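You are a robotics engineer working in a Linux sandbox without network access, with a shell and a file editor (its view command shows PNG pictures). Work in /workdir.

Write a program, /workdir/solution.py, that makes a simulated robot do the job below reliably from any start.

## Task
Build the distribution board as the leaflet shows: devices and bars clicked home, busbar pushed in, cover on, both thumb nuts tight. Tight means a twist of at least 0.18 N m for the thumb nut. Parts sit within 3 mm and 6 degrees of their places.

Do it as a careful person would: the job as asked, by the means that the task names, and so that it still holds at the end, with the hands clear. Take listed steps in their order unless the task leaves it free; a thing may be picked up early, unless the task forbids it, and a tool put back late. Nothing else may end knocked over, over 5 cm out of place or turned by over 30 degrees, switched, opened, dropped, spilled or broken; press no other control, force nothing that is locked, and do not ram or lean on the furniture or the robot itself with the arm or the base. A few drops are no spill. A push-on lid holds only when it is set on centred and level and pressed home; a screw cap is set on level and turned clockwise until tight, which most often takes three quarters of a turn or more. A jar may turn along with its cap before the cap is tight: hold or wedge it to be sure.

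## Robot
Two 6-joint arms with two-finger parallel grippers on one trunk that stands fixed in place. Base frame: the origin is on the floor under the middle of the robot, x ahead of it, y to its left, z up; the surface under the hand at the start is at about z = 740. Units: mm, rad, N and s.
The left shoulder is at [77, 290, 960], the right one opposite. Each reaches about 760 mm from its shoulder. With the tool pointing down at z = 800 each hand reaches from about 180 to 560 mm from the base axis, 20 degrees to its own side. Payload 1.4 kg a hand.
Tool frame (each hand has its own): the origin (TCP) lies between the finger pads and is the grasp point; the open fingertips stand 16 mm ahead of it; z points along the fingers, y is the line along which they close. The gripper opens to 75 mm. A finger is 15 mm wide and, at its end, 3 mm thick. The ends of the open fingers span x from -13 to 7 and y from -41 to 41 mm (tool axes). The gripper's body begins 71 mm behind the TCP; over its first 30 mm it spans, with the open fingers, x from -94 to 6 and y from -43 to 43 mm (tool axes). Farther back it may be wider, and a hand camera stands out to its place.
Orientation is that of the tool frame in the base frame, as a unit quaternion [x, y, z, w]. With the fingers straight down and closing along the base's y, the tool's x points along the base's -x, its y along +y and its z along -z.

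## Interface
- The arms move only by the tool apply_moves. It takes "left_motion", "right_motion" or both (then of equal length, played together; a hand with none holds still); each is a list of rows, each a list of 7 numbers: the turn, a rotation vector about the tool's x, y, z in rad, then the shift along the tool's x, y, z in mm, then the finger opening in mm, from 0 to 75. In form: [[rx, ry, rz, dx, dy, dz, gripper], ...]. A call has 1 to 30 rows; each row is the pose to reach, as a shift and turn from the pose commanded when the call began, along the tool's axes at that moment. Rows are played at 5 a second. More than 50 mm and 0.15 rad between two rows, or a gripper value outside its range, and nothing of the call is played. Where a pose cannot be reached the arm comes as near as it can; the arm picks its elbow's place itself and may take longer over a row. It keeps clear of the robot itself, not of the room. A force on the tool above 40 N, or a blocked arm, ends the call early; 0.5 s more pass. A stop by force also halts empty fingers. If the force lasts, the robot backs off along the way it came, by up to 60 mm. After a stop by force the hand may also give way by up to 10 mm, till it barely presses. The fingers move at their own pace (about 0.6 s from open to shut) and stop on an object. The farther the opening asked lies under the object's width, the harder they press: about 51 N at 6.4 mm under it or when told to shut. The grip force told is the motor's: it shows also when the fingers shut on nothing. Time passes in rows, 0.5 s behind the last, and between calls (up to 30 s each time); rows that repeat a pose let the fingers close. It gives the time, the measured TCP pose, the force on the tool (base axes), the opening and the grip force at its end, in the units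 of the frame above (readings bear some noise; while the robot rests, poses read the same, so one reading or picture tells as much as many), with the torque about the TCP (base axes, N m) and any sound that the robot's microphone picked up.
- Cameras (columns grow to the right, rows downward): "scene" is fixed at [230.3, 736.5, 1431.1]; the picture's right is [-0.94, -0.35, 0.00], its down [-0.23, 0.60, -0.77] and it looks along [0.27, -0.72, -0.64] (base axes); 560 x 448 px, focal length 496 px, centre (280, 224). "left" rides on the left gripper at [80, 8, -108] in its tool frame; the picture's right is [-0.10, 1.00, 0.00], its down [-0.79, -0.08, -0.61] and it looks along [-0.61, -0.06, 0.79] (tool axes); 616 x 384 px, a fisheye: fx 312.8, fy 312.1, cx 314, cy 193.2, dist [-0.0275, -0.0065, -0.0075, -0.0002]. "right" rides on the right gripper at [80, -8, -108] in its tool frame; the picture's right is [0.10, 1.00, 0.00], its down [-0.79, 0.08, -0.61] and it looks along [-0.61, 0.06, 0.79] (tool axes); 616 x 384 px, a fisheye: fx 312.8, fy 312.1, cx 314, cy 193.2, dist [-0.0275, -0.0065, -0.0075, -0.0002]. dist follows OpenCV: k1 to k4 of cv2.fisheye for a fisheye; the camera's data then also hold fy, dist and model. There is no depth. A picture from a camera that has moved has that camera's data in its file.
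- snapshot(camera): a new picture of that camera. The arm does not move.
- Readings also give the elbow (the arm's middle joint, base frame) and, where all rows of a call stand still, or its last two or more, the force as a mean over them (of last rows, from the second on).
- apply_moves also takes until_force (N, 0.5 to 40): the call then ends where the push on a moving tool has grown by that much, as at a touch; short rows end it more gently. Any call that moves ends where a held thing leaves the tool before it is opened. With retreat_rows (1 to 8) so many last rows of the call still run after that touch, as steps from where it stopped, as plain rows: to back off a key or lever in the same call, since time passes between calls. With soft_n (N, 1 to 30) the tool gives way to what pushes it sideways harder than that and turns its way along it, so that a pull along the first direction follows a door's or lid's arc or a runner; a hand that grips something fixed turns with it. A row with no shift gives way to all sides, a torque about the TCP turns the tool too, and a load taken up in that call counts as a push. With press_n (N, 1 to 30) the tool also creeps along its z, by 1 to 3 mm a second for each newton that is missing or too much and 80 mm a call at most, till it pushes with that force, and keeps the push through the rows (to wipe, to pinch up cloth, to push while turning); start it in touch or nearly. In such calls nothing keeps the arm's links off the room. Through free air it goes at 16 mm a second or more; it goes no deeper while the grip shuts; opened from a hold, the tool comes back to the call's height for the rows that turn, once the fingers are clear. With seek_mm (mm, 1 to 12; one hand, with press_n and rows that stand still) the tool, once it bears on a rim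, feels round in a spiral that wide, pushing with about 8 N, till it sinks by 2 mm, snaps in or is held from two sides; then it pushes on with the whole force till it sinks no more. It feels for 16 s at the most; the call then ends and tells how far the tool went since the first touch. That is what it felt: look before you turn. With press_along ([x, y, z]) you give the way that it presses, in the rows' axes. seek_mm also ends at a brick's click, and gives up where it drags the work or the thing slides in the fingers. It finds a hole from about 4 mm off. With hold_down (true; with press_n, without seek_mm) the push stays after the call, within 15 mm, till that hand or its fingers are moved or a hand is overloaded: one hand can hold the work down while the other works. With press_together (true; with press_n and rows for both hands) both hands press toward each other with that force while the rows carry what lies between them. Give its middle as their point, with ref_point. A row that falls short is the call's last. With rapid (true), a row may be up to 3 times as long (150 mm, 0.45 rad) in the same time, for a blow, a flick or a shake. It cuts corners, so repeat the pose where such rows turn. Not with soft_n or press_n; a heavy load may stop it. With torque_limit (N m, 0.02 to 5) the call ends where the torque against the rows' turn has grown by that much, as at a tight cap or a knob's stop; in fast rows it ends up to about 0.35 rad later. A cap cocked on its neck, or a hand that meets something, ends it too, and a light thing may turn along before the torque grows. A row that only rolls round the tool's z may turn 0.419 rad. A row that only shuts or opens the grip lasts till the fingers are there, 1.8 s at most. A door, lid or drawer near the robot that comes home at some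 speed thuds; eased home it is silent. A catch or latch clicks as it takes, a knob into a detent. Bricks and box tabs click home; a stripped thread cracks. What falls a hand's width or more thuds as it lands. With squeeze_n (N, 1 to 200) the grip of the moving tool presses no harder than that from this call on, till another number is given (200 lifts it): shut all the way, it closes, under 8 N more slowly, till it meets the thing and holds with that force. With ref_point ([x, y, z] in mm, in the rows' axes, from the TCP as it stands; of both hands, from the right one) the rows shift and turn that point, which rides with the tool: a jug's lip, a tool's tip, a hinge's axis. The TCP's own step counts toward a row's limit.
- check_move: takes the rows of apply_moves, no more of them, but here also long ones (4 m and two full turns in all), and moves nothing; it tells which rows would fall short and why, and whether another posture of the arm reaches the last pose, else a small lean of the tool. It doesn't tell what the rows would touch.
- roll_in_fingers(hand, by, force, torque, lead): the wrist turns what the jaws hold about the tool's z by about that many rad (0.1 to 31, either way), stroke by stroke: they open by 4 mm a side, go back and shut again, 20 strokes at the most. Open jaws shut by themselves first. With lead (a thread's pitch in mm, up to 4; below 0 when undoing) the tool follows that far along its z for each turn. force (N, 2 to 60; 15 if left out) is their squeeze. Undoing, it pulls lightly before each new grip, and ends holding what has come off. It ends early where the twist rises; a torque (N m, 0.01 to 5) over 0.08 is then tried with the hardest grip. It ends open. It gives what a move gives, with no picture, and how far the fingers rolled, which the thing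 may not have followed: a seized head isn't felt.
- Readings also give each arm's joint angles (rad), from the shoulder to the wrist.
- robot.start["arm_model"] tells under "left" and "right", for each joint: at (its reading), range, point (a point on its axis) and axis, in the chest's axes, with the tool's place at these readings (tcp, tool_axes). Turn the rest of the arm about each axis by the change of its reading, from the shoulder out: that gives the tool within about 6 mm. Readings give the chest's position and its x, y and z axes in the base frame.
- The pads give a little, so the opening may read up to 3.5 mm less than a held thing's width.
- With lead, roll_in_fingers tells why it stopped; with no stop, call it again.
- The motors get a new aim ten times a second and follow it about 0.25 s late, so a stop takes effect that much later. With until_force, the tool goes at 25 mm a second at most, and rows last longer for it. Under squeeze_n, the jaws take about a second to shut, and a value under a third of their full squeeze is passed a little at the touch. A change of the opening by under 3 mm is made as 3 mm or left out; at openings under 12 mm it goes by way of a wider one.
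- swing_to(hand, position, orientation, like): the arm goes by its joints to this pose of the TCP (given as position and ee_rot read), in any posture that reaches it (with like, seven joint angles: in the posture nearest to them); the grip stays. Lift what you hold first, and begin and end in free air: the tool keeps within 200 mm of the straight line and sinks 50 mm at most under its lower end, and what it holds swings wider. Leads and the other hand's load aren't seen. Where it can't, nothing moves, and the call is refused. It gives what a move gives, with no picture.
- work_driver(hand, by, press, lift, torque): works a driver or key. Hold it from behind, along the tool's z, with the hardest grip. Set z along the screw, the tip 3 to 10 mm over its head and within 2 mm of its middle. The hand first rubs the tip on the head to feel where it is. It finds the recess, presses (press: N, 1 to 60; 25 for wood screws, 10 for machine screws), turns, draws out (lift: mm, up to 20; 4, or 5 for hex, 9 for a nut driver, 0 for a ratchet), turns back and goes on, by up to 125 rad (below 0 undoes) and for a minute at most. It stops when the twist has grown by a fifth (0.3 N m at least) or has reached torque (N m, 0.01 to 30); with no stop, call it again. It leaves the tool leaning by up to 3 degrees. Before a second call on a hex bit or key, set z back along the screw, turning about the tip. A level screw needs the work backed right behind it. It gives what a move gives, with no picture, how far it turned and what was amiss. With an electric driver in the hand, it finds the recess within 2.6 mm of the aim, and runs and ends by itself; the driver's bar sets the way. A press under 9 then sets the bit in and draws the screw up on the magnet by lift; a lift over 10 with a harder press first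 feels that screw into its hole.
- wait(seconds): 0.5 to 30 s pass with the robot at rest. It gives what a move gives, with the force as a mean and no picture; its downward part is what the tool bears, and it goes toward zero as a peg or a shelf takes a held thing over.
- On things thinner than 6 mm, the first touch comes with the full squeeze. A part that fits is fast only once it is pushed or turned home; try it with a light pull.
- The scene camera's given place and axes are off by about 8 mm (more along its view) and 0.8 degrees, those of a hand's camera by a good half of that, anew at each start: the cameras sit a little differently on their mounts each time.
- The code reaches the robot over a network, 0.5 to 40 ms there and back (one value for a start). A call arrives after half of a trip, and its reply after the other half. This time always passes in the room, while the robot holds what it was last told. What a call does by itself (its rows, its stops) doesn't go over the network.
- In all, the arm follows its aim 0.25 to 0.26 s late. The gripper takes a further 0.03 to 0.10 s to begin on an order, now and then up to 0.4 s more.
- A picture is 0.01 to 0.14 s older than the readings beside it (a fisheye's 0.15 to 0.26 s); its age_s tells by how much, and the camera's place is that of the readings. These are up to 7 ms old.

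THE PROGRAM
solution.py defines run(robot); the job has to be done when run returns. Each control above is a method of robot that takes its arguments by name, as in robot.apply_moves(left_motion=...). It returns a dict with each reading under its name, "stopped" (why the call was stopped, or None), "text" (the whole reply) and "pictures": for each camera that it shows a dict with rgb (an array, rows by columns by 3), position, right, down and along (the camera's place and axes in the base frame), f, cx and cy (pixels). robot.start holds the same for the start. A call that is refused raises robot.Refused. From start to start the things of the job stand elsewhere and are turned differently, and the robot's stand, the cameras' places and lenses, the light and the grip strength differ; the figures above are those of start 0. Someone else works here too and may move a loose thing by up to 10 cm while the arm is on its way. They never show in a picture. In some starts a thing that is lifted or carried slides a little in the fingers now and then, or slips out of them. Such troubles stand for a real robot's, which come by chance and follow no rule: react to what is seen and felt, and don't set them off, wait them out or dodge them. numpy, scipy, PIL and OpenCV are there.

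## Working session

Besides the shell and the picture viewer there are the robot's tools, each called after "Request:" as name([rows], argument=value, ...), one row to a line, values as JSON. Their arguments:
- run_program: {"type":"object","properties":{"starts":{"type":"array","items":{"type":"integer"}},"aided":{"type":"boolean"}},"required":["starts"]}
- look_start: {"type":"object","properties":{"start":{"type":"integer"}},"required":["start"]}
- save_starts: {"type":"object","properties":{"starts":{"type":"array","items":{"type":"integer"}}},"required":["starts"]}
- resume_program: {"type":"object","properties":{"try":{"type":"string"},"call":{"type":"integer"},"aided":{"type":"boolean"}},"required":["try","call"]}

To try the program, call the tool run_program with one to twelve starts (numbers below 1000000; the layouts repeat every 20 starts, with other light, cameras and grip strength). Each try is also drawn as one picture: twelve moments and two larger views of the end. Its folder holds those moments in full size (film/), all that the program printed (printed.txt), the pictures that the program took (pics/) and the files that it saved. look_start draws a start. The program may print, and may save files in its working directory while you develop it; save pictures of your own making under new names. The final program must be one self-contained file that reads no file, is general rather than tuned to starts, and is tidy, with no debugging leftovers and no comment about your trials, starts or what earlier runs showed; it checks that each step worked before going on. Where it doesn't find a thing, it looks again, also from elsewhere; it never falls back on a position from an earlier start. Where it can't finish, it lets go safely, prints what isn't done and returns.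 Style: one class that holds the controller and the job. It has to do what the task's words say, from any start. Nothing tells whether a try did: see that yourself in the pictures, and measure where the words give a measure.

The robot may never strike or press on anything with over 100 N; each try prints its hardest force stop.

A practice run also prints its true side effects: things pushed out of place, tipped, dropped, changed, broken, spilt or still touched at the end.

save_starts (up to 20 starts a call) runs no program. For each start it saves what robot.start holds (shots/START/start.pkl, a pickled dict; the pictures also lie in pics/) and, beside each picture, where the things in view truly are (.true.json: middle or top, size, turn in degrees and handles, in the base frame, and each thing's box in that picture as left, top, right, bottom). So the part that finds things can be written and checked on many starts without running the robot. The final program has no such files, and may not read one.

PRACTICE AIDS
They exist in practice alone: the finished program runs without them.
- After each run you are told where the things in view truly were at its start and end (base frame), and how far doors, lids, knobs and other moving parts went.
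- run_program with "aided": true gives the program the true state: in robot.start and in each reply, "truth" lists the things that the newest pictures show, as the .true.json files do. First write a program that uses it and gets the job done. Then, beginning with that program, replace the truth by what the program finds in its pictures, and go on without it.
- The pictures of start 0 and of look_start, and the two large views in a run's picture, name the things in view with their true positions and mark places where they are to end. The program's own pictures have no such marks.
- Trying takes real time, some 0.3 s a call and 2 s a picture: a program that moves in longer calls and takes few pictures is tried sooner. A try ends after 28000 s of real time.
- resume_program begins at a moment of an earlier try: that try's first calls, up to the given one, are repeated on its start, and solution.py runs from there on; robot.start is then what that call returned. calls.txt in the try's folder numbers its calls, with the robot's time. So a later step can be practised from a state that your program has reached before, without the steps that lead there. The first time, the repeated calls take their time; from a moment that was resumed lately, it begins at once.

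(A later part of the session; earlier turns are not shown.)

```bash
cd /workdir && cat src/m_job.py
```

```text
# ---------------------------------------------------------------- the controller

DOWN = turn(Y, 180)
SKEWS = (0, -12, 12, -24, 24)  # degrees by which closing fingers may turn a part that is hard to reach
STRETCH = 138.0  # how far the aim may lie from the tool before the arm counts as blocked
FLEX = 0.8  # how far the arm bends, unseen by its readings, under a light touch
THREAD = 8 * 360  # more degrees than a thumb nut needs to run down its stud
TIGHT = 0.52  # N m on a thumb nut: what is asked, and what the joints' friction may add to the reading
BOARD_SPOTS = [(500, -50), (480, 200), (480, -280), (360, 0)]  # where the board is sought, one after another
# Where the left hand takes pictures of the table: x, y, heading and lean. The right hand mirrors them.
STATIONS = [(280, 100, 0, 0), (280, 260, 0, 0), (520, 160, 90, 20), (560, 360, 120, 20), (260, 460, 15, 0),
            (400, 520, -60, 0), (440, 400, -90, 20), (520, 440, -90, 20), (560, 240, -120, 20)]
# How it looks at a place from several sides: the slopes of its line of sight, outward and sideways, and the distance.
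LOOKS = [(0.6, 0.05, 350), (1.2, -0.1, 300), (0.65, 0.6, 300), (-0.1, 0.45, 290), (0.25, -0.3, 280), (0.75, -0.7, 280),
         (0, -0.8, 280), (-0.6, -0.2, 280), (-0.45, 0.8, 280), (1.1, 0.8, 300), (0.9, -0.3, 280), (1.5, 0.3, 320)]


def aimed_cameras(target, direction, distance, spins):
    """Camera poses, at several spins, that look along a direction and show a target clear of the shut fingers."""
    ahead = unit(np.asarray(direction, float))
    across = unit(np.cross(ahead, Y if abs(ahead[1]) < 0.9 else X))
    sight = frame(np.c_[across, np.cross(ahead, across), ahead], target - distance * ahead)
    return np.array([sight @ turn(Z, spin) @ turn(X, -19) for spin in spins])


def behind_trunk(eyes, points):
    """Whether the top of the trunk hides points on the table."""
    edge, side, top = SHELF.high
    crossing = eyes + (points - eyes) * (eyes[..., 2:] - top) / np.maximum(eyes[..., 2:] - TABLE_TOP, 1)
    return (eyes[..., 2] > top) & (crossing[..., 0] < edge + 8) & (np.abs(crossing[..., 1]) < side)


def skewed(tools, degrees):
    """Tool poses turned about the upright through their pads."""
    turned = turn(Z, degrees) @ tools
    turned[..., :3, 3] += ((tools - turned) @ np.r_[PAD, 1])[..., :3]
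    return turned


def centred(grip):
    """A grip on a thumb nut, moved to the middle of its rim."""
    return frame(grip[:3, :3], (0, 0, 12)) @ shift(*-PAD)


class BoardBuilder:
    """Drives the two arms and builds the distribution board."""

    def __init__(self, robot):
        self.robot = robot
        self.reading = robot.start
        self.arms = [self.new_arm("right", -1), self.new_arm("left", 1)]
        # Till they have been seen, the board and the leaflet count only as things to keep clear of.
        self.board = shift(*BOARD_SPOTS[0], TABLE_TOP + PLATE) @ turn(Z, -90)
        self.leaflet = (LEAFLET_STAND, shift(665, BOARD_SPOTS[0][1], TABLE_TOP))
        self.outline = None  # of the table
        self.loose, self.lost, self.mounted = [], [], []
        self.unsure = True  # whether parts may lie where none are known
        self.mishaps = []  # arms and tool poses that have failed, which plans shun
        self.clicks = 0
        self.turned = 0  # degrees, of the nut that is being screwed on

    def new_arm(self, name, side):
        start = self.robot.start
        picture = start["pictures"][name]
        arm = Record(name=name, side=side, errors=np.zeros(len(ERROR_SPREAD)), sightings=[], held=None, grip=np.eye(4),
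                     chain=chain_of(start["arm_model"][name], np.array(start["chest position"])), trim=np.zeros(6),
                     opening=min(start[name + "_width"], 75), lens=lens_of(picture), doubt=1.0, spin=0, parked=False)
        arm.aim = self.read_pose(arm)
        axes = np.transpose([picture[key] for key in ("right", "down", "along")])
        arm.mount = inverse(arm.aim) @ frame(axes, picture["position"])
        arm.balls = hand_balls(arm.mount[:3, 3])
        return arm

    # ---- readings

    def note(self, reply):
        self.reading = {**self.reading, **reply}
        sounds = " ".join(line for line in reply["text"].splitlines() if line.startswith("heard"))
        self.clicks += "snap" in sounds or "click" in sounds

    def read(self, arm, what):
        return np.array(self.reading[f"{arm.name}_{what}"], float)

    def read_pose(self, arm):
        return frame(Rotation.from_quat(self.read(arm, "ee_rot")).as_matrix(), self.read(arm, "position"))

    def slipped(self, arm):
        return arm.held is not None and not -5 < self.read(arm, "width") - arm.width < 2.5

    def angles(self, arm):
        return angles_of(arm.chain, self.read_pose(arm))

    def tool(self, arm):
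        return true_pose(arm.chain, arm.errors, self.angles(arm))

    def pose(self, arm):
        """The pose of the held part, or else of the tool."""
        return self.tool(arm) @ inverse(arm.grip)

    def posture(self, arm, pose):
        """The motor angles that give the held part, or else the tool, a pose."""
        return motor_angles(arm.chain, arm.errors, pose @ arm.grip)

    # ---- moving

    def play(self, arm, path, openings=None):
        """Plays rows of motor angles; tells whether they all ran. A hand that has lost its part stays where it is."""
        if self.slipped(arm):
            return False
        lead = self.rows_along(arm, np.linspace(angles_of(arm.chain, arm.aim), path[0], 9), 46)[:-1]
        poses = tool_pose(arm.chain, np.vstack([lead, path]))
        openings = np.broadcast_to(arm.opening if openings is None else openings, len(path))
        openings = np.r_[[arm.opening] * len(lead), openings]
        for first in range(0, len(poses), 24):
            batch = slice(first, first + 24)
            steps = untwist(inverse(arm.aim) @ poses[batch])
            rows = np.c_[steps[:, 3:], steps[:, :3], openings[batch]].tolist()
            self.note(self.robot.apply_moves(**{arm.name + "_motion": rows}))
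            arm.aim, arm.opening = poses[batch][-1], rows[-1][-1]
            self.log_move(arm, rows, None)  # dev
            if self.reading["stopped"] or "out of reach" in self.reading["text"]:
                arm.aim, arm.doubt = self.read_pose(arm), 1.0
                return False
        return True

    def hold(self, arm, rows=1, opening=None):
        return self.play(arm, [angles_of(arm.chain, arm.aim)] * rows, opening)

    def rows_along(self, arm, postures, step):
        """Spaces rows along a list of postures so that the tool goes about a step per row."""
        poses = tool_pose(arm.chain, postures)
        moves = untwist(inverse(poses[:-1]) @ poses[1:])
        effort = np.maximum(np.linalg.norm(moves[:, :3], axis=1), 340 * np.linalg.norm(moves[:, 3:], axis=1)) / step
        total = np.r_[0, np.cumsum(effort + 1e-6)]
        marks = np.linspace(0, total[-1], int(total[-1]) + 2)[1:]
        return np.stack([np.interp(marks, total, column) for column in postures.T], 1)

    def aim_at(self, arm, angles, step=12.0):
        return self.play(arm, self.rows_along(arm, np.linspace(angles_of(arm.chain, arm.aim), angles, 9), step))

    def glide(self, arm, pose, step=12.0):
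        """Moves a short way, keeping the correction that the last settling found."""
        return self.aim_at(arm, self.posture(arm, pose) + arm.trim, step)

    def servo(self, arm, pose):
        """Glides to a pose, corrects the aim for the joints' friction, and returns how far off the pose was."""
        if not self.glide(arm, pose):
            return np.full(3, 99.0)
        arm.trim = np.clip(arm.trim + 0.7 * (self.posture(arm, pose) - self.angles(arm)), -0.04, 0.04)
        self.log("servo", self.pose(arm)[:3, 3] - pose[:3, 3], untwist(inverse(pose) @ self.pose(arm))[3:] * 57.3)  # dev
        return self.pose(arm)[:3, 3] - pose[:3, 3]

    def settle(self, arm, pose, tolerance, tries=6):
        """Moves a short way through free air, as closely as asked."""
        for _ in range(tries):
            miss = np.linalg.norm(self.servo(arm, pose) * (1, 1, 0.6))
            if not tolerance < miss < 50:
                break
        return miss < tolerance + 3

    def bearing(self, arm, pose, force, point=(0, 0, 0)):
        """The motor angles that aim so far beyond a pose that a point of what is carried exerts a force there."""
        angles = self.posture(arm, pose)
        return angles + aim_beyond(arm.chain, arm.errors, angles, carry(inverse(arm.grip), point), force)

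    def push(self, arm, pose, force, point=(0, 0, 0), step=24.0):
        """Bears on something at a pose; tells whether the whole force could be had."""
        angles = self.posture(arm, pose) + arm.trim
        beyond = self.bearing(arm, pose, force, point) + arm.trim - angles
        stretch = apart(*tool_pose(arm.chain, np.array([angles, angles + beyond])))[0]
        beyond *= STRETCH / max(stretch, STRETCH)
        return self.aim_at(arm, limited(arm.chain, angles + beyond, 0.02), step) and stretch < STRETCH

    def furniture(self):
        unknown = [(CLUTTER, np.eye(4))] + [(HEAP, self.board)] * bool(self.lost)
        return [(TABLE, np.eye(4)), (TRUNK, np.eye(4)), self.leaflet] + unknown * self.unsure

    def fixtures(self, mounted=None):
        return [(BOARD, self.board)] + [(part.sort.form, self.board @ part.seat) for part in mounted or self.mounted]

    def things(self, without=None, mounted=None):
        return self.fixtures(mounted) + [(part.sort.form, part.pose) for part in self.loose if part is not without]

    def obstacles(self, without=None, mounted=None):
        return solids_of(self.furniture() + self.things(without, mounted))

    def fixed_obstacles(self, mounted=None):
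        return solids_of(self.furniture() + self.fixtures(mounted))

    def gap(self, arm, angles, solids, balls):
        """The clearance of the arm, with balls that ride on its tool, at some motor angles."""
        return min(clearance(solids, carry_balls(true_pose(arm.chain, arm.errors, angles), balls)),
                   clearance(solids, arm_balls(arm.chain, angles + arm.errors[:6])))

    def riding_balls(self, arm, openings):
        """Balls on the hand, with its fingers at some openings, and on what it holds."""
        if not arm.held:
            return np.vstack([arm.balls] + [finger_balls(round(opening))[::3] for opening in openings])
        points = carry(inverse(arm.grip), arm.held.sort.form.points[::4])
        return np.vstack([arm.balls, finger_balls(arm.width)[::3], np.c_[points, 0 * points[:, 0]]])

    def route(self, arm, goal, opening):
        """Postures that rise, cross over what is in the way and descend, with their clearances, or None."""
        start, solids = angles_of(arm.chain, arm.aim), self.obstacles()
        balls = [self.riding_balls(arm, openings)
                 for openings in (np.linspace(arm.opening, opening, 4), [arm.opening], [opening])]
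        ends = np.array([self.gap(arm, start, solids, balls[1]), self.gap(arm, goal, solids, balls[2])])
        levels = tool_pose(arm.chain, np.array([start, goal]))[:, 2, 3]
        for margin, rise in itertools.product((18, 8, 2.5) if ends[1] > 0 else (), (0, 20, 45, 75, 110, 150, 200, 260)):
            tops = [self.raised(arm, angles, levels.min() + rise - level)
                    for angles, level in zip((start, goal), levels)]
            legs = [self.rows_along(arm, np.linspace(*leg, 21), 14)
                    for leg in (tops, (start, tops[0]), (tops[1], goal))]
            room = []
            for leg, riding, needed in zip(legs, balls, [max(margin, 8), *np.minimum(ends - 2, margin)]):
                room.append(list(itertools.takewhile(lambda gap: gap > needed,
                                                     (self.gap(arm, angles, solids, riding) for angles in leg))))
                if len(room[-1]) < len(leg):
                    break
            else:
                return [legs[1], legs[0], legs[2]], np.concatenate([room[1], room[0], room[2]])
        self.log("NO ROUTE", ends)  # dev
        return None

    def travel(self, arm, goal, opening=None):
        """Moves to a posture, slowly where it is tight; the fingers move only where they are clear.
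        Tells whether the hand got there, with all that it held."""
        if arm.parked and not all(other.parked or self.park(other) for other in self.arms):
            return False
        opening = arm.opening if opening is None else opening
        route = self.route(arm, limited(arm.chain, goal, 0.04), opening)
        if route is None:
            return False
        (rising, crossing, sinking), room = route
        postures = np.vstack([angles_of(arm.chain, arm.aim), rising, crossing, sinking])
        steps = ndimage.minimum_filter1d(np.clip(2.4 * room - 10, 12, 42), 3)
        path = self.rows_along(arm, postures, steps)
        risen, crossed = (np.abs(path - leg[-1]).sum(1).argmin() for leg in (rising, crossing))
        if opening != arm.opening:
            path = np.insert(path, [crossed] * max(0, 4 - crossed + risen), path[crossed], axis=0)
        arm.trim, arm.parked = np.zeros(6), False
        arrived = self.play(arm, path, np.where(np.arange(len(path)) > risen, opening, arm.opening))
        if arrived:
            self.trust_reading(arm)
        elif "robot's body" in self.reading["text"]:
            self.play(arm, [angles_of(arm.chain, shift(35) @ arm.aim)])
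        return (arm.held is None or self.holding(arm)) and arrived

    def trust_reading(self, arm):
        """A stop leaves the commanded pose unknown; it is learnt again from the mean of readings in free air."""
        arm.aim = arm.aim @ twist(arm.doubt * untwist(inverse(arm.aim) @ self.read_pose(arm)))
        arm.doubt /= 1 + arm.doubt

    def raised(self, arm, angles, rise):
        """A posture with the tool higher up, drawn in and turned as far as the joints demand."""
        if rise <= 0:
            return angles
        pose = shift(z=rise) @ tool_pose(arm.chain, angles)
        inward = unit((arm.chain.foot - pose[:3, 3]) * (1, 1, 0))
        for drawn in range(0, 200, 5):
            higher = angles_of(arm.chain, shift(*drawn * inward) @ pose)
            if higher[2] > 0.35:
                break
        return limited(arm.chain, higher, 0.04)

    def park(self, arm):
        rest = motor_angles(arm.chain, arm.errors, shift(250, 470 * arm.side, 980) @ DOWN)
        arm.parked = arm.parked or any(self.travel(arm, rest) for _ in range(3))
        return arm.parked

    # ---- looking

    def snap(self, arm):
        """Takes a picture with a hand's camera, once the arm has come to rest."""
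        for _ in range(3):
            before = self.read_pose(arm)
            if self.hold(arm) and apart(before, self.read_pose(arm))[0] < 1.2:
                break
        reply = self.robot.snapshot(camera=arm.name)
        self.note(reply)
        opening, camera = float(self.read(arm, "width")), self.tool(arm) @ arm.mount
        clear = gripper_mask(arm.lens, arm.mount, opening) & trunk_mask(arm.lens, camera)
        view = Record(arm=arm, lens=arm.lens, opening=opening, angles=self.angles(arm), camera=camera,
                      smooth=balanced(reply["pictures"][arm.name]["rgb"], clear), clear=clear)
        self.log_view(view, reply)  # dev
        return view

    def look_at(self, arm, target, direction, distance):
        """Takes a picture of a point from a direction, at a distance or somewhat more; None if the arm cannot."""
        solids, balls = self.obstacles(), np.vstack([arm.balls, finger_balls(0)[::3]])
        for extra in (0, 50, 100):
            cameras = aimed_cameras(np.asarray(target, float), direction, distance + extra, range(0, 360, 12))
            postures = motor_angles(arm.chain, arm.errors, cameras @ inverse(arm.mount))
            postures = postures[(slack(arm.chain, postures) > 0.08) & ~behind_trunk(cameras[:, :3, 3], target)]
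            for angles in sorted(postures, key=lambda posture: np.abs(posture - self.angles(arm)).max()):
                if self.gap(arm, angles, solids, balls) > 20 and self.travel(arm, angles, 0):
                    return self.snap(arm)
        return None

    def sight_board(self, view, spot):
        """Finds the board in a view of a spot, and refines the arms' calibration with it; tells whether it did."""
        arm, best = view.arm, Record(score=0)
        guesses = [self.board] if arm.sightings else []
        for attempt in range(10):
            if attempt == len(guesses):
                guesses += [view.camera @ turn(axis, degrees) @ inverse(view.camera) @ pose
                            for pose in rough_board_poses(view, spot)
                            for axis, degrees in ((X, 0), (X, 1), (Y, 1), (X, -1), (Y, -1))]
            best = max(best, fit_pose([view], BOARD, guesses[attempt], REACHES), key=lambda fit: fit.score)
            if best.score > 0.55:
                break
        self.log("board", arm.name, attempt, best.score, best.pose[:3, 3])  # dev
        if best.score < 0.5:
            return False
        spread = np.linalg.inv(best.firm) + np.linalg.inv(firmness(np.eye(4), 0.7, 0.1))
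        whiten = np.linalg.cholesky(np.linalg.inv(spread)).T
        arm.sightings.append((view.angles, inverse(view.camera) @ best.pose, whiten))
        self.board = calibrate(self.arms, self.board)
        return True

    def find_mount(self, arm):
        """Finds the camera's place on the hand, from pictures of the open and the shut fingers over the table."""
        for x, y in ((300, 400), (400, 300), (300, 150)):
            views = []
            for opening in (75, 0):
                self.travel(arm, motor_angles(arm.chain, arm.errors, shift(x, y * arm.side, 950) @ DOWN), opening)
                self.hold(arm, 3)
                views.append(self.snap(arm))
                views[-1].clear = np.ones_like(views[-1].clear)
            mount, score = fit_mount(views, arm.mount)
            self.log("mount", arm.name, score, untwist(inverse(arm.mount) @ mount) * [1, 1, 1, 57, 57, 57])  # dev
            if score > 0.4:
                arm.mount = mount
                break
```

```bash
cd /workdir; ls runs | tail -5; ls runs/047* | head -30; cat dev/refits.py
```

```text
047_start343
047_start351
047_start352
047_start354
047_start355
runs/047_start336:
calls.txt
cp0128.pkl
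cp0140.pkl
cp0170.pkl
cp0216.pkl
cp0224.pkl
cp0256.pkl
cp0291.pkl
cp0328.pkl
cp0352.pkl
cp0421.pkl
cp0438.pkl
cp0461.pkl
cp0492.pkl
cp0522.pkl
cp0548.pkl
cp0587.pkl
cp0612.pkl
cp0649.pkl
cp0673.pkl
cp0708.pkl
cp0726.pkl
cp0764.pkl
cp0801.pkl
cp0841.pkl
cp0881.pkl
cp0920.pkl
cp0960.pkl
cp0978.pkl
import sys,glob,re,collections,numpy as np
rows=[]
for run in sys.argv[1:]:
  for d in sorted(glob.glob('runs/%s_*'%run)):
    down={}; name=None
    for l in open(d+'/log.txt'):
        w=l.split()
        if w[1]=='PLAN': name=re.match(r'(.*?) (left|right)',' '.join(w[2:])).group(1); lean=re.search(r'w (\S+) lean (\S+) (\S+)',l).groups()
        elif w[1]=='down': down[name]=(l.split('down')[1].strip(),lean)
        elif w[1]=='FOUND': down.pop(re.match(r'(.*?) \[',' '.join(w[2:])).group(1),None)
        elif w[1]=='refit':
            m=re.match(r'\S+ refit (.*?) (-?[\d.]+) (-?[\d.]+) ([\d.]+) \[(.*)\] (\S+)',l); n=m.group(1); sh=np.array(m.group(5).split(),float)
            rows.append((d[-3:],w[0],n,float(m.group(2)),float(m.group(3)),float(m.group(4)),np.linalg.norm(sh),down.pop(n,None)))
print(len(rows),sum(r[7] is not None for r in rows))
for r in rows:
    if r[5]>=20 and (r[6]>8 or r[7] and r[6]>5.5 or r[3]+.5*r[4]<.55): print(r[0],r[1],r[2],r[3],r[4],'shift %.1f'%r[6],r[7] or '')
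```

```bash
cd /workdir && cat src/n_find.py
```

```text
    # ---- finding the parts

    def missing(self):
        """The sorts of the parts that are still needed and whose places are not known."""
        sorts = [sort for sort, _ in LEAFLET[len(self.mounted):]]
        for part in self.loose + [arm.held for arm in self.arms if arm.held]:
            sorts.remove(part.sort)
        return sorts

    def needed(self):
        """The loose parts that would do for the leaflet's next step."""
        return [part for part in self.loose if part.sort is LEAFLET[len(self.mounted)][0]]

    def lose(self, part):
        self.loose = [other for other in self.loose if other is not part]
        self.lost.append(part)
        self.unsure = True

    def readiest_arms(self):
        return sorted(self.arms, key=lambda arm: arm.parked)

    def survey(self, arm, variant=0):
        """Takes pictures of an arm's half of the table from all sides; each variant does so from other places."""
        for x, y, heading, lean in STATIONS:
            tool = (shift(x, y * arm.side, TABLE_TOP + 200) @ turn(Z, heading * arm.side + (0, 35, -35)[variant])
                    @ turn(Y, lean) @ DOWN)
            if self.travel(arm, motor_angles(arm.chain, arm.errors, tool), 0):
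                yield self.snap(arm)

    def circle(self, arms, spot, count, nearness=1.0):
        """Takes some pictures of a spot on the table from several sides."""
        target = np.array([*spot[:2], TABLE_TOP + PLATE])
        headings = [(arm, unit((target - arm.chain.foot) * (1, 1, 0))) for arm in arms]
        views = (self.look_at(arm, target, x * outward + y * arm.side * np.cross(Z, outward) - Z, nearness * distance)
                 for arm, outward in headings for x, y, distance in LOOKS)
        return itertools.islice(filter(None, views), count)

    def confirm(self, part):
        """Looks at the places where a part's mark may be, till it is clear which way round the part lies."""
        marks = [part.pose @ flip @ part.sort.mark.pose for flip in part.sort.mark.flips] if part.sort.mark else []
        for swing, mark in itertools.product((0, 50, -50), marks):
            margin = identify(part, [part.sort], self.things(without=part))
            self.log("confirm", part.sort.name, margin)  # dev
            if margin > 0.45:
                break
            direction = carry(turn(Z, swing), -mark[:3, 2]) - Z
            for arm in self.readiest_arms() if mark[2, 2] > -0.5 else ():
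                view = self.look_at(arm, mark[:3, 3], direction, 220)
                if view:
                    part.sights.append((view, self.refit(part, view).pose))
                    break

    def search(self, views, places):
        """Checks the known parts that some views show, and looks for the missing ones: those that rest on the table
        wherever the views reach, and those that lie any other way near some poses."""
        for view in views:
            view.camera = true_pose(view.arm.chain, view.arm.errors, view.angles) @ view.arm.mount
        maps = np.array([paint_maps(views, layer) for layer in range(12)])
        if self.outline is None:
            self.outline, self.leaflet = table_outline(maps), (LEAFLET_STAND, find_leaflet(maps))
        for part in self.loose:
            shown = len(views_of(views, middle_of(part), 3)) == 3
            if shown and credit(examine(part, views, self.things(without=part))) < 0.33:
                self.log("GONE", part.sort.name, middle_of(part))  # dev
                self.lose(part)
        count = len(self.loose)
        self.loose += detect(views, maps, self.outline, self.missing(), [self.leaflet] + self.things())
        for place in places:
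            if self.missing() and len(views_of(views, place[:3, 3] * (1, 1, 0) + TABLE_TOP * Z, 3)) == 3:
                fallen = detect_fallen(views, self.missing(), place, [self.leaflet] + self.things(), self.outline)
                self.log("HUNT", place[:3, 3], fallen is not None)  # dev
                self.loose += [fallen] if fallen else []
        self.lost = [part for part in self.lost if part.sort in self.missing()]
        self.unsure = bool(self.missing())
        for part in self.loose[count:]:
            self.confirm(part)
            part.sights, part.cleared = [], False
            self.log("FOUND", part.sort.name, middle_of(part), part.pose[2, :3], part.edges, part.colours)  # dev

    def look_closer(self, views, visited):
        """While parts are missing, adds pictures of places where something unknown seems to lie, and searches there."""
        for _ in range(3):
            spots = odd_spots(views, [self.leaflet] + self.things(), self.outline) if self.missing() else ()
            spot = next((spot for spot in spots if all(np.linalg.norm(spot - other) > 40 for other in visited)), None)
            if spot is None:
                break
            self.log("ODD", spot)  # dev
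            visited.append(spot)
            views += self.circle(sorted(self.arms, key=lambda arm: -arm.side * spot[1]), spot, 5, 0.8)
            self.search(views, [shift(*spot)])

    def find_board(self, arm):
        """Looks for the board till enough views show it to calibrate an arm; gives these views, or none at all."""
        views = []
        for spot in BOARD_SPOTS:
            spot = self.board[:2, 3] if any(other.sightings for other in self.arms) else spot
            views += [view for view in self.circle([arm], spot, 6 + 2 * len(views)) if self.sight_board(view, spot)]
            if len(views) >= 4:
                return views
        return []

    def look_round(self):
        """Calibrates both arms on the board, and finds the parts; tells whether the board was found."""
        views = []
        for arm in self.arms:
            self.park(arm)
        for arm in self.arms:
            self.find_mount(arm)
            sightings = self.find_board(arm)
            if not sightings:
                return False
            views += [*sightings, *self.survey(arm)]
        self.log("SURVEYED")  # dev
        self.search(views, [])
        self.look_closer(views, [])
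        return True

    def find_missing(self):
        """Looks for a lost part, first where it was and then all over; one that is needed now is sought the longest."""
        views, visited, arms = [], [], self.readiest_arms()
        rounds = [self.circle(arms, middle_of(part), 6, 0.8) for part in self.lost[-1:]]
        rounds += [itertools.chain(self.circle([arm], self.board[:3, 3], 4), self.survey(arm, variant))
                   for variant in range(3) for arm in arms]
        for number, pictures in enumerate(rounds):
            if self.unsure and number < 3 or not self.needed():
                self.log("SEARCH", number, [sort.name for sort in self.missing()])  # dev
                views += pictures
                if views:
                    self.search(views, [part.pose @ shift(*part.sort.middle) for part in reversed(self.lost)])
                    self.look_closer(views, visited)
        self.unsure = False
```

```bash
cd /workdir && python dev/refits.py 039 040 047 2>&1 | head -80; grep -n "def credit" -A6 src/*.py; grep -h -i "heard" runs/047_*/log.txt | sed -E 's/^[^ ]+ //' | sed -E 's/.*(heard.*)/\1/' | sort | uniq -c | sort -rn | head -20
```

```text
1570 455
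300 1224.3 thumb nut 0.03 -1.04 shift 3.9 ('[ 1.83 -0.87 -1.74 -0.05 -0.44  0.22]', ('25.30', '0.00', '0.00'))
301 310.1 earth bar 0.39 0.17 shift 3.7 
302 465.9 main switch 0.11 -0.82 shift 9.4 
303 317.7 neutral bar 0.41 0.14 shift 2.4 
303 321.9 neutral bar 0.29 -0.29 shift 1.9 
304 287.1 neutral bar 0.39 0.11 shift 1.4 
304 491.0 earth bar 0.41 0.23 shift 1.5 
304 1017.5 blue breaker 0.63 -0.2 shift 1.0 
305 309.6 neutral bar 0.5 0.47 shift 6.4 ('[0.36 0.89 2.4  0.38 0.23 0.32]', ('56.00', '50.00', '40.00'))
305 1024.9 arrester socket 0.65 1.18 shift 7.8 ('[-1.26  1.46  1.26 -0.13  0.42 -0.31]', ('46.00', '45.00', '45.00'))
309 410.6 earth bar 0.33 0.22 shift 1.0 
309 1253.4 arrester cartridge 0.66 0.34 shift 6.7 ('[-0.4  -0.12  1.64  0.17  0.25  0.06]', ('34.00', '50.00', '40.00'))
310 1017.8 arrester socket 0.18 -0.17 shift 14.6 
310 1629.1 thumb nut 0.39 0.25 shift 1.2 
311 1040.8 end stop 0.0 -0.98 shift 3.2 
312 1970.3 thumb nut 0.19 0.34 shift 7.1 ('[  19.72 -109.83   66.71  -16.23   -6.09   -5.44]', ('25.30', '10.10', '10.00'))
315 947.8 arrester socket 0.08 -0.82 shift 12.7 
315 1614.7 thumb nut 0.48 -0.0 shift 1.1 
317 271.3 neutral bar 0.34 0.06 shift 1.5 
317 914.2 end stop 0.02 -1.05 shift 15.9 
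319 847.6 blue breaker 0.1 0.23 shift 13.5 ('[-13.02  11.    28.39   2.92   3.73   0.42]', ('17.60', '10.00', '10.00'))
320 276.8 neutral bar 0.53 0.44 shift 6.4 ('[1.48 1.32 1.67 0.72 0.53 0.92]', ('56.00', '50.00', '40.00'))
320 1167.8 thumb nut 0.01 -1.48 shift 6.1 
321 255.4 neutral bar 0.55 0.52 shift 7.6 ('[ 1.44  1.54 -1.73  0.53  0.19  0.4 ]', ('56.00', '50.00', '40.00'))
321 311.5 earth bar 0.44 0.14 shift 4.3 
322 1597.6 thumb nut 0.02 -0.09 shift 1.9 
323 433.0 earth bar 0.37 0.2 shift 1.5 
323 1085.3 cover 0.04 -0.36 shift 23.8 
336 848.4 earth leakage breaker 0.73 1.19 shift 12.8 ('[ 1.38  1.29  1.95  0.16  0.62 -0.68]', ('44.60', '35.00', '35.00'))
338 406.7 earth bar 0.32 0.32 shift 9.7 ('[-0.04 -0.14  3.99  0.34 -0.4  -0.17]', ('56.00', '50.00', '40.00'))
338 491.3 earth bar 0.41 0.32 shift 13.3 ('[-0.6   0.44  3.75  0.57 -0.33 -0.24]', ('56.00', '50.00', '40.00'))
338 549.0 earth bar 0.34 0.34 shift 6.1 ('[0.56 0.86 0.75 0.19 0.06 0.25]', ('56.00', '15.00', '15.00'))
338 592.0 earth bar 0.34 0.24 shift 9.0 ('[ 1.63  0.1  -0.15  0.29 -0.22  0.11]', ('56.00', '20.00', '20.00'))
338 640.0 earth bar 0.34 0.22 shift 7.7 ('[ 1.16 -1.26  3.07  0.14 -0.2   0.33]', ('56.00', '25.00', '25.00'))
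338 688.4 earth bar 0.3 0.29 shift 7.4 ('[-0.58 -0.75  1.81 -0.16 -0.02  0.05]', ('56.00', '25.00', '25.00'))
338 1426.6 arrester socket 0.13 -0.14 shift 19.0 
339 277.6 neutral bar 0.04 -1.35 shift 11.3 
339 1145.0 arrester cartridge 0.7 0.59 shift 7.2 ('[ 1.04 -0.82 -0.97 -0.01 -0.26  0.11]', ('34.00', '40.00', '40.00'))
339 1555.0 thumb nut 0.4 0.2 shift 4.1 
340 775.5 green breaker 0.64 0.91 shift 6.5 ('[ 1.74 -0.18  0.83  0.16 -0.17  0.  ]', ('17.60', '45.00', '45.00'))
341 316.0 earth bar 0.39 0.19 shift 3.3 
351 232.5 busbar 0.43 0.27 shift 15.8 
354 326.7 neutral bar 0.41 0.22 shift 0.7 
354 1440.9 arrester cartridge 0.02 -1.32 shift 2.5 
355 1047.0 busbar 0.55 0.73 shift 6.4 ('[ 1.23  1.05  1.76  0.46 -0.55 -0.24]', ('16', '45.00', '45.00'))
355 1149.3 thumb nut 0.62 0.56 shift 5.6 ('[ 1.45  1.1  -1.42  0.1  -0.18  0.11]', ('25.30', '0.00', '0.00'))
355 1397.8 thumb nut 0.0 -1.54 shift 2.2 
src/e_detect.py:227:def credit(part):
src/e_detect.py-228-    """About a half or more for a part that is there, and less than a third for one that is not."""
src/e_detect.py-229-    return part.edges + 0.25 * min(part.colours, 0.4)
src/e_detect.py-230-
src/e_detect.py-231-
src/e_detect.py-232-def mark_evidence(view, pose):
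src/e_detect.py-233-    """Above zero where a view shows yellow or green on a mark at a pose, and below where it should but does not."""
    156 heard: snap
      1 heard: thud | stopped in row 9 (left hand): the held thing left the tool; the commanded pose is now the measured one
      1 heard: thud | stopped in row 6 (left hand): the held thing left the tool; the commanded pose is now the measured one
      1 heard: snap | stopped in row 2 (right hand): the arm was blocked (hand on something outside); the commanded pose is now the measured one
      1 heard: pop
```

```bash
cd /workdir && grep -l "pop" runs/*/log.txt; for f in $(grep -l "pop" runs/*/log.txt); do echo == $f; grep -n -B6 -A8 "pop" $f | cut -c1-170 | grep -v servo | head -30; done
```

```text
runs/016_start0/log.txt
runs/016_start11/log.txt
runs/031_start203/log.txt
runs/040_start312/log.txt
runs/047_start341/log.txt
== runs/016_start0/log.txt
1252-858.3   #762 r 1 rows [ 493.8 -183.6  791.3] err [35.6 26.6 93.9] F [-0.3 -3.1 31.3] w 0.00 g 37.40  
1253-858.3 PUSH 32 [ 1.45 -4.71  7.23  1.37  0.59 -0.03]
1254-859.9   #763 r 5 rows [ 498.2 -181.9  802.4] err [ 2.7  2.7 12. ] F [ 1.5 -2.   4.9] w 0.00 g 37.20  
1255-861.1   #764 r 3 rows [ 495.9 -184.8  813.1] err [-2.8  1.9 -7.9] F [-2.2 -0.5 -0.2] w 0.00 g 37.30  
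1256-861.1 CHECKPOINT step 764
1257-861.1 PLAN end stop right 1.60 w 52.00 lean 5.03 5.00 skew 0 at [ 492. -179.  767.] seat real 744 cpu 50
1258:865.2   #765 r 14 rows [ 503.1 -192.4  826.9] err [6.5 1.1 7.9] F [ 0.2 -0.4  3.5] w 61.40 g 0.00  heard: pop
1259-866.0   #766 r 1 rows [ 503.1 -192.5  826.9] err [3.2 0.4 3.9] F [1.2 0.1 3.2] w 61.40 g 0.10  
1260-866.0   #767 view 96 right
1261-866.0 refit end stop 0.32 61.50 [ 5.05 -9.49  5.26] 9.06
1262-867.7   #768 r 5 rows [ 522.9 -196.7  817.6] err [25.1  6.4 16.9] F [ 2.  -0.7  4.3] w 61.60 g 0.60  
1264-868.6   #769 r 2 rows [ 521.7 -199.2  816.2] err [39.   8.1 25.4] F [ 2.3 -0.1  6.2] w 61.80 g 1.20  
1266-869.4   #770 r 1 rows [ 523.  -203.5  814.4] err [45.9  5.8 31.4] F [ 0.7 -1.9  8.4] w 61.90 g 2.00  
== runs/016_start11/log.txt
1362-934.0   #826 r 1 rows [ 539.  -182.1  789.1] err [ 54.2  20.1 101.7] F [-1.  -2.9 31.6] w 0.00 g 42.90  
1363-934.0 PUSH 32 [ 7.28 -1.29  7.63  0.51  1.63  0.46]
1364-934.6   #827 r 5 rows [ 540.7 -180.7  801. ] err [-1.   3.5 15.2] F [0.9 0.3 1.4] w 0.00 g 42.80  stopped in row 1 (right hand): the arm was blocked (hand on somethi
1365-935.5   #828 r 2 rows [ 540.8 -184.5  803.5] err [ -2.5  -0.2 -12.9] F [-1.5 -0.2  0.2] w 0.00 g 42.70  
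1366-935.5 CHECKPOINT step 828
1367-935.5 PLAN end stop right 1.52 w 52.00 lean 5.26 5.00 skew 0 at [ 547. -185.  768.] seat real 809 cpu 51
1368:940.5   #829 r 19 rows [ 541.2 -189.9  810.3] err [-1.1  0.4 -8.8] F [-1.5  0.  -0.3] w 61.90 g 0.10  heard: pop
1369-941.2   #830 r 1 rows [ 541.2 -189.9  810.5] err [0.  0.  0.2] F [-2.   0.8 -0.9] w 61.90 g 0.00  
1370-941.2   #831 view 102 right
1371-941.2 refit end stop 0.15 37.00 [-3.54 -2.02  1.84] 0.63
1372-941.2 CHECKPOINT step 831
1373-943.0   #832 r 5 rows [ 524.8 -223.1  881.5] err [ 0.9 -2.2 -5.1] F [ 1.1  0.4 -0.9] w 0.00 g 43.00  
1374-943.7   #833 r 1 rows [ 524.9 -223.8  881.2] err [ 0.5 -1.8 -2.9] F [ 1.5 -1.4  0.8] w 0.00 g 42.50  
1375-943.7   #834 view 103 right
1376-945.2   #835 r 5 rows [ 489.1 -215.2  876.8] err [-0.9 -1.2 -2.4] F [1.3 0.2 1.2] w 0.00 g 42.80  
== runs/031_start203/log.txt
1302-929.0   #790 r 1 rows [ 497.8 -142.   812.6] err [ 1.7 -1.8  1.3] F [ 1.8 -0.2 -0.3] w 54.80 g 0.00  
1304-930.6   #791 r 2 rows [ 497.  -141.8  811.4] err [ 0.9 -1.6  0.1] F [ 2.9 -0.7  0.7] w 44.10 g 56.10  
1305-931.6   #792 r 2 rows [ 497.  -141.8  811.4] err [ 0.9 -1.6  0.1] F [ 1.5  0.1 -0.1] w 44.10 g 56.30  
1306-932.5   #793 r 2 rows [ 496.  -142.   811.4] err [  0.6  -2.  -16.2] F [-3.8  0.  -5.8] w 44.10 g 56.10  
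1307:935.0   #794 r 10 rows [ 502.1 -156.1  839.6] err [ 1.5 -2.5 -0.6] F [ 3.5  0.9 -0.7] w 44.10 g 56.10  heard: pop
1308-935.8   #795 r 1 rows [ 501.2 -155.8  838.2] err [-0.2 -1.  -1.7] F [ 0.3  0.  -1.6] w 44.10 g 56.00  
1309-935.8   #796 view 103 right
1310-935.8 grip 0.62 152.50 [-1.92 -0.18  0.21  0.23 -2.02  0.38]
1311-935.8 local board 0.61 680.50 [0.77 0.82 0.02 0.07 0.37 0.05]
1312-936.7   #797 r 1 rows [ 497.7 -149.3  833.2] err [-1.1 -1.1 -1. ] F [ 2.2  1.1 -0.8] w 44.10 g 55.90  
1314-937.5   #798 r 1 rows [ 497.5 -149.3  832.7] err [-2.1 -1.8 -2.2] F [ 0.3 -0.1 -0.6] w 44.10 g 56.00  
== runs/040_start312/log.txt
610-523.5   #388 r 1 rows [ 561.9 -184.4  771.5] err [  0.9   1.3 -29.7] F [ -1.    0.8 -14.4] w 54.90 g 59.30  
612-523.5 ENTERED False False
613-524.5   #389 r 2 rows [ 561.9 -184.1  771.3] err [ -0.    0.4 -16.7] F [  0.3  -0.7 -10.2] w 54.90 g 58.80  
614-524.5 CHECKPOINT step 389
615:527.6   #390 r 10 rows [ 418.2 -366.7  793.6] err [-3.5  2.2 12.7] F [ 0.   0.5 -0.6] w 54.90 g 58.70  heard: pop
616-528.4   #391 r 1 rows [ 417.7 -366.3  793.9] err [-3.5  2.3 11.2] F [-0.4  0.3 -0.5] w 54.90 g 58.60  
617-528.4   #392 view 70 right
618-528.4 grip 0.70 119.00 [ 1.11 -0.06 -1.64 -0.23 -1.55  0.36]
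619-529.4   #393 r 2 rows [ 423.5 -368.4  783.4] err [ 2.7 -0.4 14.5] F [-2.2  0.7 -0.4] w 54.90 g 59.30  
621-530.2   #394 r 1 rows [ 420.4 -366.8  772. ] err [ 1.9  0.9 13.1] F [-2.   0.3 -0.3] w 54.90 g 59.10  
623-530.9   #395 r 1 rows [ 420.5 -367.5  769.4] err [ 1.8  1.  12.7] F [-0.2  0.7 -0.6] w 54.90 g 59.30  
== runs/047_start341/log.txt
1156-824.1   #690 r 2 rows [ 487.1 -121.7  822.3] err [ 6.3 -0.9 21.7] F [ 0.4 -1.7  5. ] w 44.20 g 50.10  
1157-824.1 SHORT 0.69 2.32 False
1158-825.0   #691 r 2 rows [ 487.1 -123.4  820.1] err [13.4 13.2 48.7] F [ 0.3 -1.8 10.5] w 44.20 g 49.80  
1159-825.0 PUSH 10 [ 0.68 -1.81 -1.59 -0.25 -0.29 -0.18]
1160-826.0   #692 r 2 rows [ 486.5 -123.4  817.9] err [23.1 22.8 69.8] F [ 1.3 -1.  14.2] w 44.20 g 49.80  heard: snap
1161-826.0 PUSH 15 [ 1.07 -2.79 -3.83 -0.53 -0.58 -0.23]
1162:827.3   #693 r 4 rows [ 487.9 -121.4  822.9] err [ 0.8  2.  11.8] F [ 2.4 -1.1  2.4] w 44.20 g 49.70  heard: pop
1163-827.3 SHORT 1.26 2.30 True
1164-827.3 ENTERED True True
1165-828.0   #694 r 1 rows [ 488.1 -121.8  823.6] err [-0.4 -1.7  0.8] F [ 0.5  1.1 -0.1] w 44.20 g 50.50  heard: snap
1166-829.1   #695 r 2 rows [ 489.3 -121.8  823.5] err [ 0.8 -1.7  0.7] F [ 0.7 -1.1 -0.1] w 54.20 g 0.00  
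1167-830.4   #696 r 4 rows [ 488.1 -152.1  848.6] err [-1.9  0.3 -4.4] F [-0.3  0.5 -0.3] w 54.20 g 0.10  
1168-831.2   #697 r 1 rows [ 488.6 -152.3  849. ] err [-1.4  0.1 -4. ] F [-0.2  1.1 -1.3] w 54.20 g 0.00  
1169-831.2   #698 view 90 right
1170-831.2 local board 0.71 880.50 [ 1.39  0.32  0.25  0.19 -0.05 -0.19]
```

```bash
cd /workdir && cat src/b_models.py
```

```text
# ---------------------------------------------------------------- the board and its parts
# Board frame: x along the rail to the right, y away from the robot, z up from the plate. Parts have the same axes.

COLOURS = {
    "table": (185, 135, 90), "plate": (170, 173, 172), "steel": (190, 190, 190), "slate": (75, 75, 76),
    "grey": (135, 135, 136), "black": (48, 47, 46), "white": (225, 220, 208), "red": (190, 42, 38),
    "blue": (48, 85, 175), "green": (45, 135, 60), "yellow": (215, 175, 40), "orange": (235, 120, 35),
    "brown": (120, 68, 42), "brass": (195, 150, 60), "copper": (190, 105, 55),
}
PAINTS = list(COLOURS)
TABLE_TOP = 740.0
PLATE = 8.0


def rim(paint, x, y, z, wall):
    """Four walls around an opening, from their outer ranges."""
    return (box(paint, x, (y[0], y[0] + wall), z) + box(paint, x, (y[1] - wall, y[1]), z)
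            + box(paint, (x[0], x[0] + wall), y, z) + box(paint, (x[1] - wall, x[1]), y, z))


def board_pieces():
    pieces = box("plate", 150, 85, (-PLATE, 0)) + box("steel", (-104.5, 118), 17.3, (0, 7))
    pieces += box("slate", (-114, -104.5), 25.5, (0, 35))
    for x in range(-90, 100, 25):
        pieces += box("slate", (x - 7, x + 7), 3, (6.9, 7.1))
    for x in (-29, 55):
        pieces += box("slate", (x - 6, x + 6), (-78, -40), (0, 20))
    for side in (-1, 1):
        pieces += rim("black", sorted((24 * side, 86.5 * side)), (53.8, 74.2), (0, 3.5), 2.8)
        pieces += prism("steel", 6, 7.5, (0, 49), shift(133 * side) @ turn(Z, 30))
        pieces += box("steel", 2.4, 2.4, (49, 65), shift(133 * side))
    return pieces


BOARD = shape(board_pieces())
TABLE = shape(box("table", (100, 1000), 900, (TABLE_TOP - 50, TABLE_TOP)), spacing=500)
CLUTTER = shape(box("table", (100, 1000), 900, (0, TABLE_TOP + 80)), spacing=500)  # where parts not yet found may be
HEAP = shape(box("table", 130, 60, (0, 125)), spacing=500)  # where a part that fell on the board may be
LEAFLET_STAND = shape(box("white", (0, 150), 212, (0, 330), turn(Y, 25.7)), spacing=500)
TRUNK = shape(box("grey", (-200, 172), 440, (0, 862)) + box("grey", (-4, 124), (236, 364), (0, 1030))
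              + box("grey", (-4, 124), (-364, -236), (0, 1030)), spacing=500)
SHELF = shape(box("grey", (-200, 166), 440, (840, 862)), spacing=500)  # the top of the trunk, which can hide the table


def rail_body(paint, half_width, half_length=38, height=46):
    """A housing with the notch that takes the rail."""
    return (box(paint, half_width, half_length, (5, height)) + box(paint, half_width, (-half_length, -18), (0, 5))
            + box(paint, half_width, (18, half_length), (0, 5)))


def device_pieces(half_width, nose, lever):
    half_lever = half_width - 3.4
    return (rail_body("white", half_width) + box(nose, half_width - 0.3, 22.3, (46, 68))
            + box("black", half_lever - 0.6, (-15, 1), (67.9, 68.2)) + box(lever, half_lever, (-15.6, -9.3), (68, 75))
            + box("white", half_width - 1.2, (10.5, 19.8), (67.9, 68.2)))


def hold(axis, width, x=(0,), y=(0,), z=(0,)):
    """A way to take a part: the line along which the fingers close, the width there, and places for the pads."""
    return axis, width, list(itertools.product(x, y, z))


def way_in(depth, button=None, way=-Z, aside=(0, 0, 0), snug=(0, 0, 0), lead=8):
    """How a part goes into its seat: the way, how far before the seat it engages, the side that is free, the side
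    where it abuts, and how much earlier it has to be in line. A part that has to click has a spot for a fingertip."""
    return Record(depth=depth, button=button, way=way, aside=np.array(aside, float), snug=snug, lead=depth + lead)


def onto_rail(button):
    return way_in(5, button, aside=(1, 0.25, 0), snug=-X, lead=18)


def kind(name, pieces, entry, holds, stances, twins=1, mark=None):
    """A sort of part. Stances are the ways it can rest on the table, and twins is its symmetry about z."""
    form = shape(pieces)
    return Record(name=name, grips=None, form=form, entry=entry, holds=holds, mark=mark,
                  middle=(form.low + form.high) / 2, twins=[turn(Z, 360 * k / twins) for k in range(twins)],
                  stances=[shift(z=-carry(stance, form.corners)[..., 2].min()) @ stance for stance in stances])


def distinct(sorts):
    return list({sort.name: sort for sort in sorts}.values())


def housing_holds(half_width):
    return [hold(X, 2 * half_width, y=(-24, 0, 24), z=(34,)),
            hold(Z, 46, np.array([-4, 0, 4]) * (half_width // 8), (-33, 33), (23,))]


def device(name, half_width, nose, lever, extra=()):
    holds = [hold(Y, 44.6, x=np.arange(-6.0, 6.1, 3) * (half_width // 8), z=(59.5, 62)),
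             hold(X, 2 * half_width, z=(56,))]
    return kind(name, device_pieces(half_width, nose, lever) + list(extra), onto_rail((-3 * (half_width > 9), 10, 68)),
                holds + housing_holds(half_width), [UPRIGHT, *ON_SIDE, *ON_END], mark=CLIP)


def breaker(colour):
    return device(colour + " breaker", 8.8, colour, "grey" if colour == "black" else "black")


def terminal_bar(name, colour):
    return kind(name, box(colour, 28, 7, (0, 15.5)) + box("brass", 25, 3.4, (15.5, 21.5)), way_in(3.5, (0, 0, 22.5)),
                [hold(X, 56, y=(-5, -2.5, 0, 2.5, 5), z=(8, 12, 16)), hold(Y, 14, z=(11, 15)),
                 hold(Z, 21.5, (-12, 0, 12), (-5, -3, 3, 5), (10.7,))], [UPRIGHT, turn(X, 90)], twins=2)


UPRIGHT, UPSIDE_DOWN = np.eye(4), turn(X, 180)
ON_SIDE, ON_END = [turn(Y, -90), turn(Y, 90)], [turn(X, 90), turn(X, -90)]
# Small yellow or green marks tell which way round a part lies: their poses, and the turns that keep the part's outline.
CLIP = Record(pose=shift(0, -39.6, 1.5) @ turn(X, 90), flips=[UPRIGHT, turn(Z, 180)])
STRIPE = Record(pose=shift(60, -50, 2.5), flips=CLIP.flips)
WINDOW = Record(pose=shift(z=32) @ turn(Z, 90), flips=[shift(z=16) @ turn(X, 90 * k) @ shift(z=-16) for k in range(4)])

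MAIN_SWITCH = device("main switch", 17.7, "red", "red")
LEAKAGE_BREAKER = device("earth leakage breaker", 17.7, "white", "blue", box("orange", (5, 14), (3, 9), (68, 70.3)))
YELLOW, BLUE, GREEN, BLACK = (breaker(colour) for colour in ("yellow", "blue", "green", "black"))
NEUTRAL_BAR, EARTH_BAR = terminal_bar("neutral bar", "blue"), terminal_bar("earth bar", "green")
SOCKET = kind("arrester socket", rail_body("white", 8.8)
              + [piece for side in (-1, 1) for piece in box("grey", 8.8, sorted((17.8 * side, 22 * side)), (46, 62))
                 + box("grey", sorted((7 * side, 8.8 * side)), 17.8, (46, 54.5))],
              onto_rail((0, 0, 46)), [hold(Y, 44, x=(-6, -3, 0, 3, 6), z=(57, 59))] + housing_holds(8.8),
              [UPRIGHT, *ON_SIDE, *ON_END, UPSIDE_DOWN], mark=CLIP)
END_STOP = kind("end stop", rail_body("brown", 4.9, 26, 34), onto_rail((0.5, 0, 34)),
                [hold(Y, 52, x=(-8, -5, -2, 0, 2, 5, 8), z=(17, 25)), hold(Z, 29, (5, 7), z=(19.5,)),
                 hold(X, 9.8, z=(22,))], [UPRIGHT, ON_SIDE[0], UPSIDE_DOWN], twins=2)
CARTRIDGE = kind("arrester cartridge", box("orange", 6.3, 17, (0, 32)) + box("green", 3.5, 7, (31.9, 32.2)),
                 way_in(16, (0, 0, 32)),
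                 [hold(Y, 34, x=(-6, -3, 0, 3, 6), z=(16, 26, 29)), hold(Z, 32, x=(-5, -3, 3, 5), z=(16,)),
                  hold(X, 12.6, z=(20, 24))], [UPRIGHT, ON_SIDE[0], *ON_END, UPSIDE_DOWN], twins=2, mark=WINDOW)
BUSBAR = kind("busbar", box("grey", 63, 5, (0, 14)) + box("grey", 8, (-24, -5), (0, 14))
              + [piece for x in range(-54, 55, 18) for piece in box("copper", (x - 3, x + 3), (5, 16), (6, 8))],
              way_in(11, way=Y, aside=Z),
              [hold(X, 16, y=(-16, -19), z=(9, 11, 13)), hold(Y, 29, y=(-9.5,), z=(17,))], [UPRIGHT])
COVER = kind("cover", [piece for side in (-1, 1) for piece in
                       box("white", 147, sorted((23.5 * side, 58 * side)), (0, 2.5))
                       + box("white", sorted((105 * side, 147 * side)), 23.5, (0, 2.5))
                       + box("slate", 23, sorted((42.5 * side, 53.5 * side)), (2.5, 22.5))
                       + box("yellow", sorted((28 * side, 143 * side)), (-55, -45), (2.4, 2.6))],
             way_in(31), [hold(Y, 11, y=(-48, 48), z=(14,)), hold(X, 46, y=(-48, 48), z=(14,))], [UPRIGHT], mark=STRIPE)
STUD_TOP = 13.5  # how far a stud stands out of the cover
NUT = kind("thumb nut", prism("black", 12, 13.1, (3, 12.5)) + prism("brass", 8, 7.5, (0, 3)), way_in(STUD_TOP),
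           [hold(turn(Z, angle)[:3, 1], 25.3, z=(9.5, 11.5) if angle % 90 else (3, 6, 9.5, 11.5))
            for angle in range(0, 180, 30)], [UPRIGHT, UPSIDE_DOWN, ON_END[0]], twins=12)

# The leaflet's steps: each part with its seat on the board.
RAIL_LEVEL = 2.0
BREAKERS = (YELLOW, BLUE, GREEN, BLUE, BLACK, GREEN)
LEAFLET = [(NEUTRAL_BAR, shift(-55.2, 64)), (EARTH_BAR, shift(55.2, 64)),
           (MAIN_SWITCH, shift(-86.5, 0, RAIL_LEVEL)), (LEAKAGE_BREAKER, shift(-50.5, 0, RAIL_LEVEL)),
           *((sort, shift(-23.5 + 18 * k, 0, RAIL_LEVEL)) for k, sort in enumerate(BREAKERS)),
           (SOCKET, shift(84.5, 0, RAIL_LEVEL)), (END_STOP, shift(98.5, 0, RAIL_LEVEL)),
           (CARTRIDGE, shift(84.5, 0, RAIL_LEVEL + 46)), (BUSBAR, shift(12.5, -43, 20)), (COVER, shift(z=49)),
           (NUT, shift(-133, 0, 51.5)), (NUT, shift(133, 0, 51.5))]
SORTS = distinct(sort for sort, _ in LEAFLET)
```

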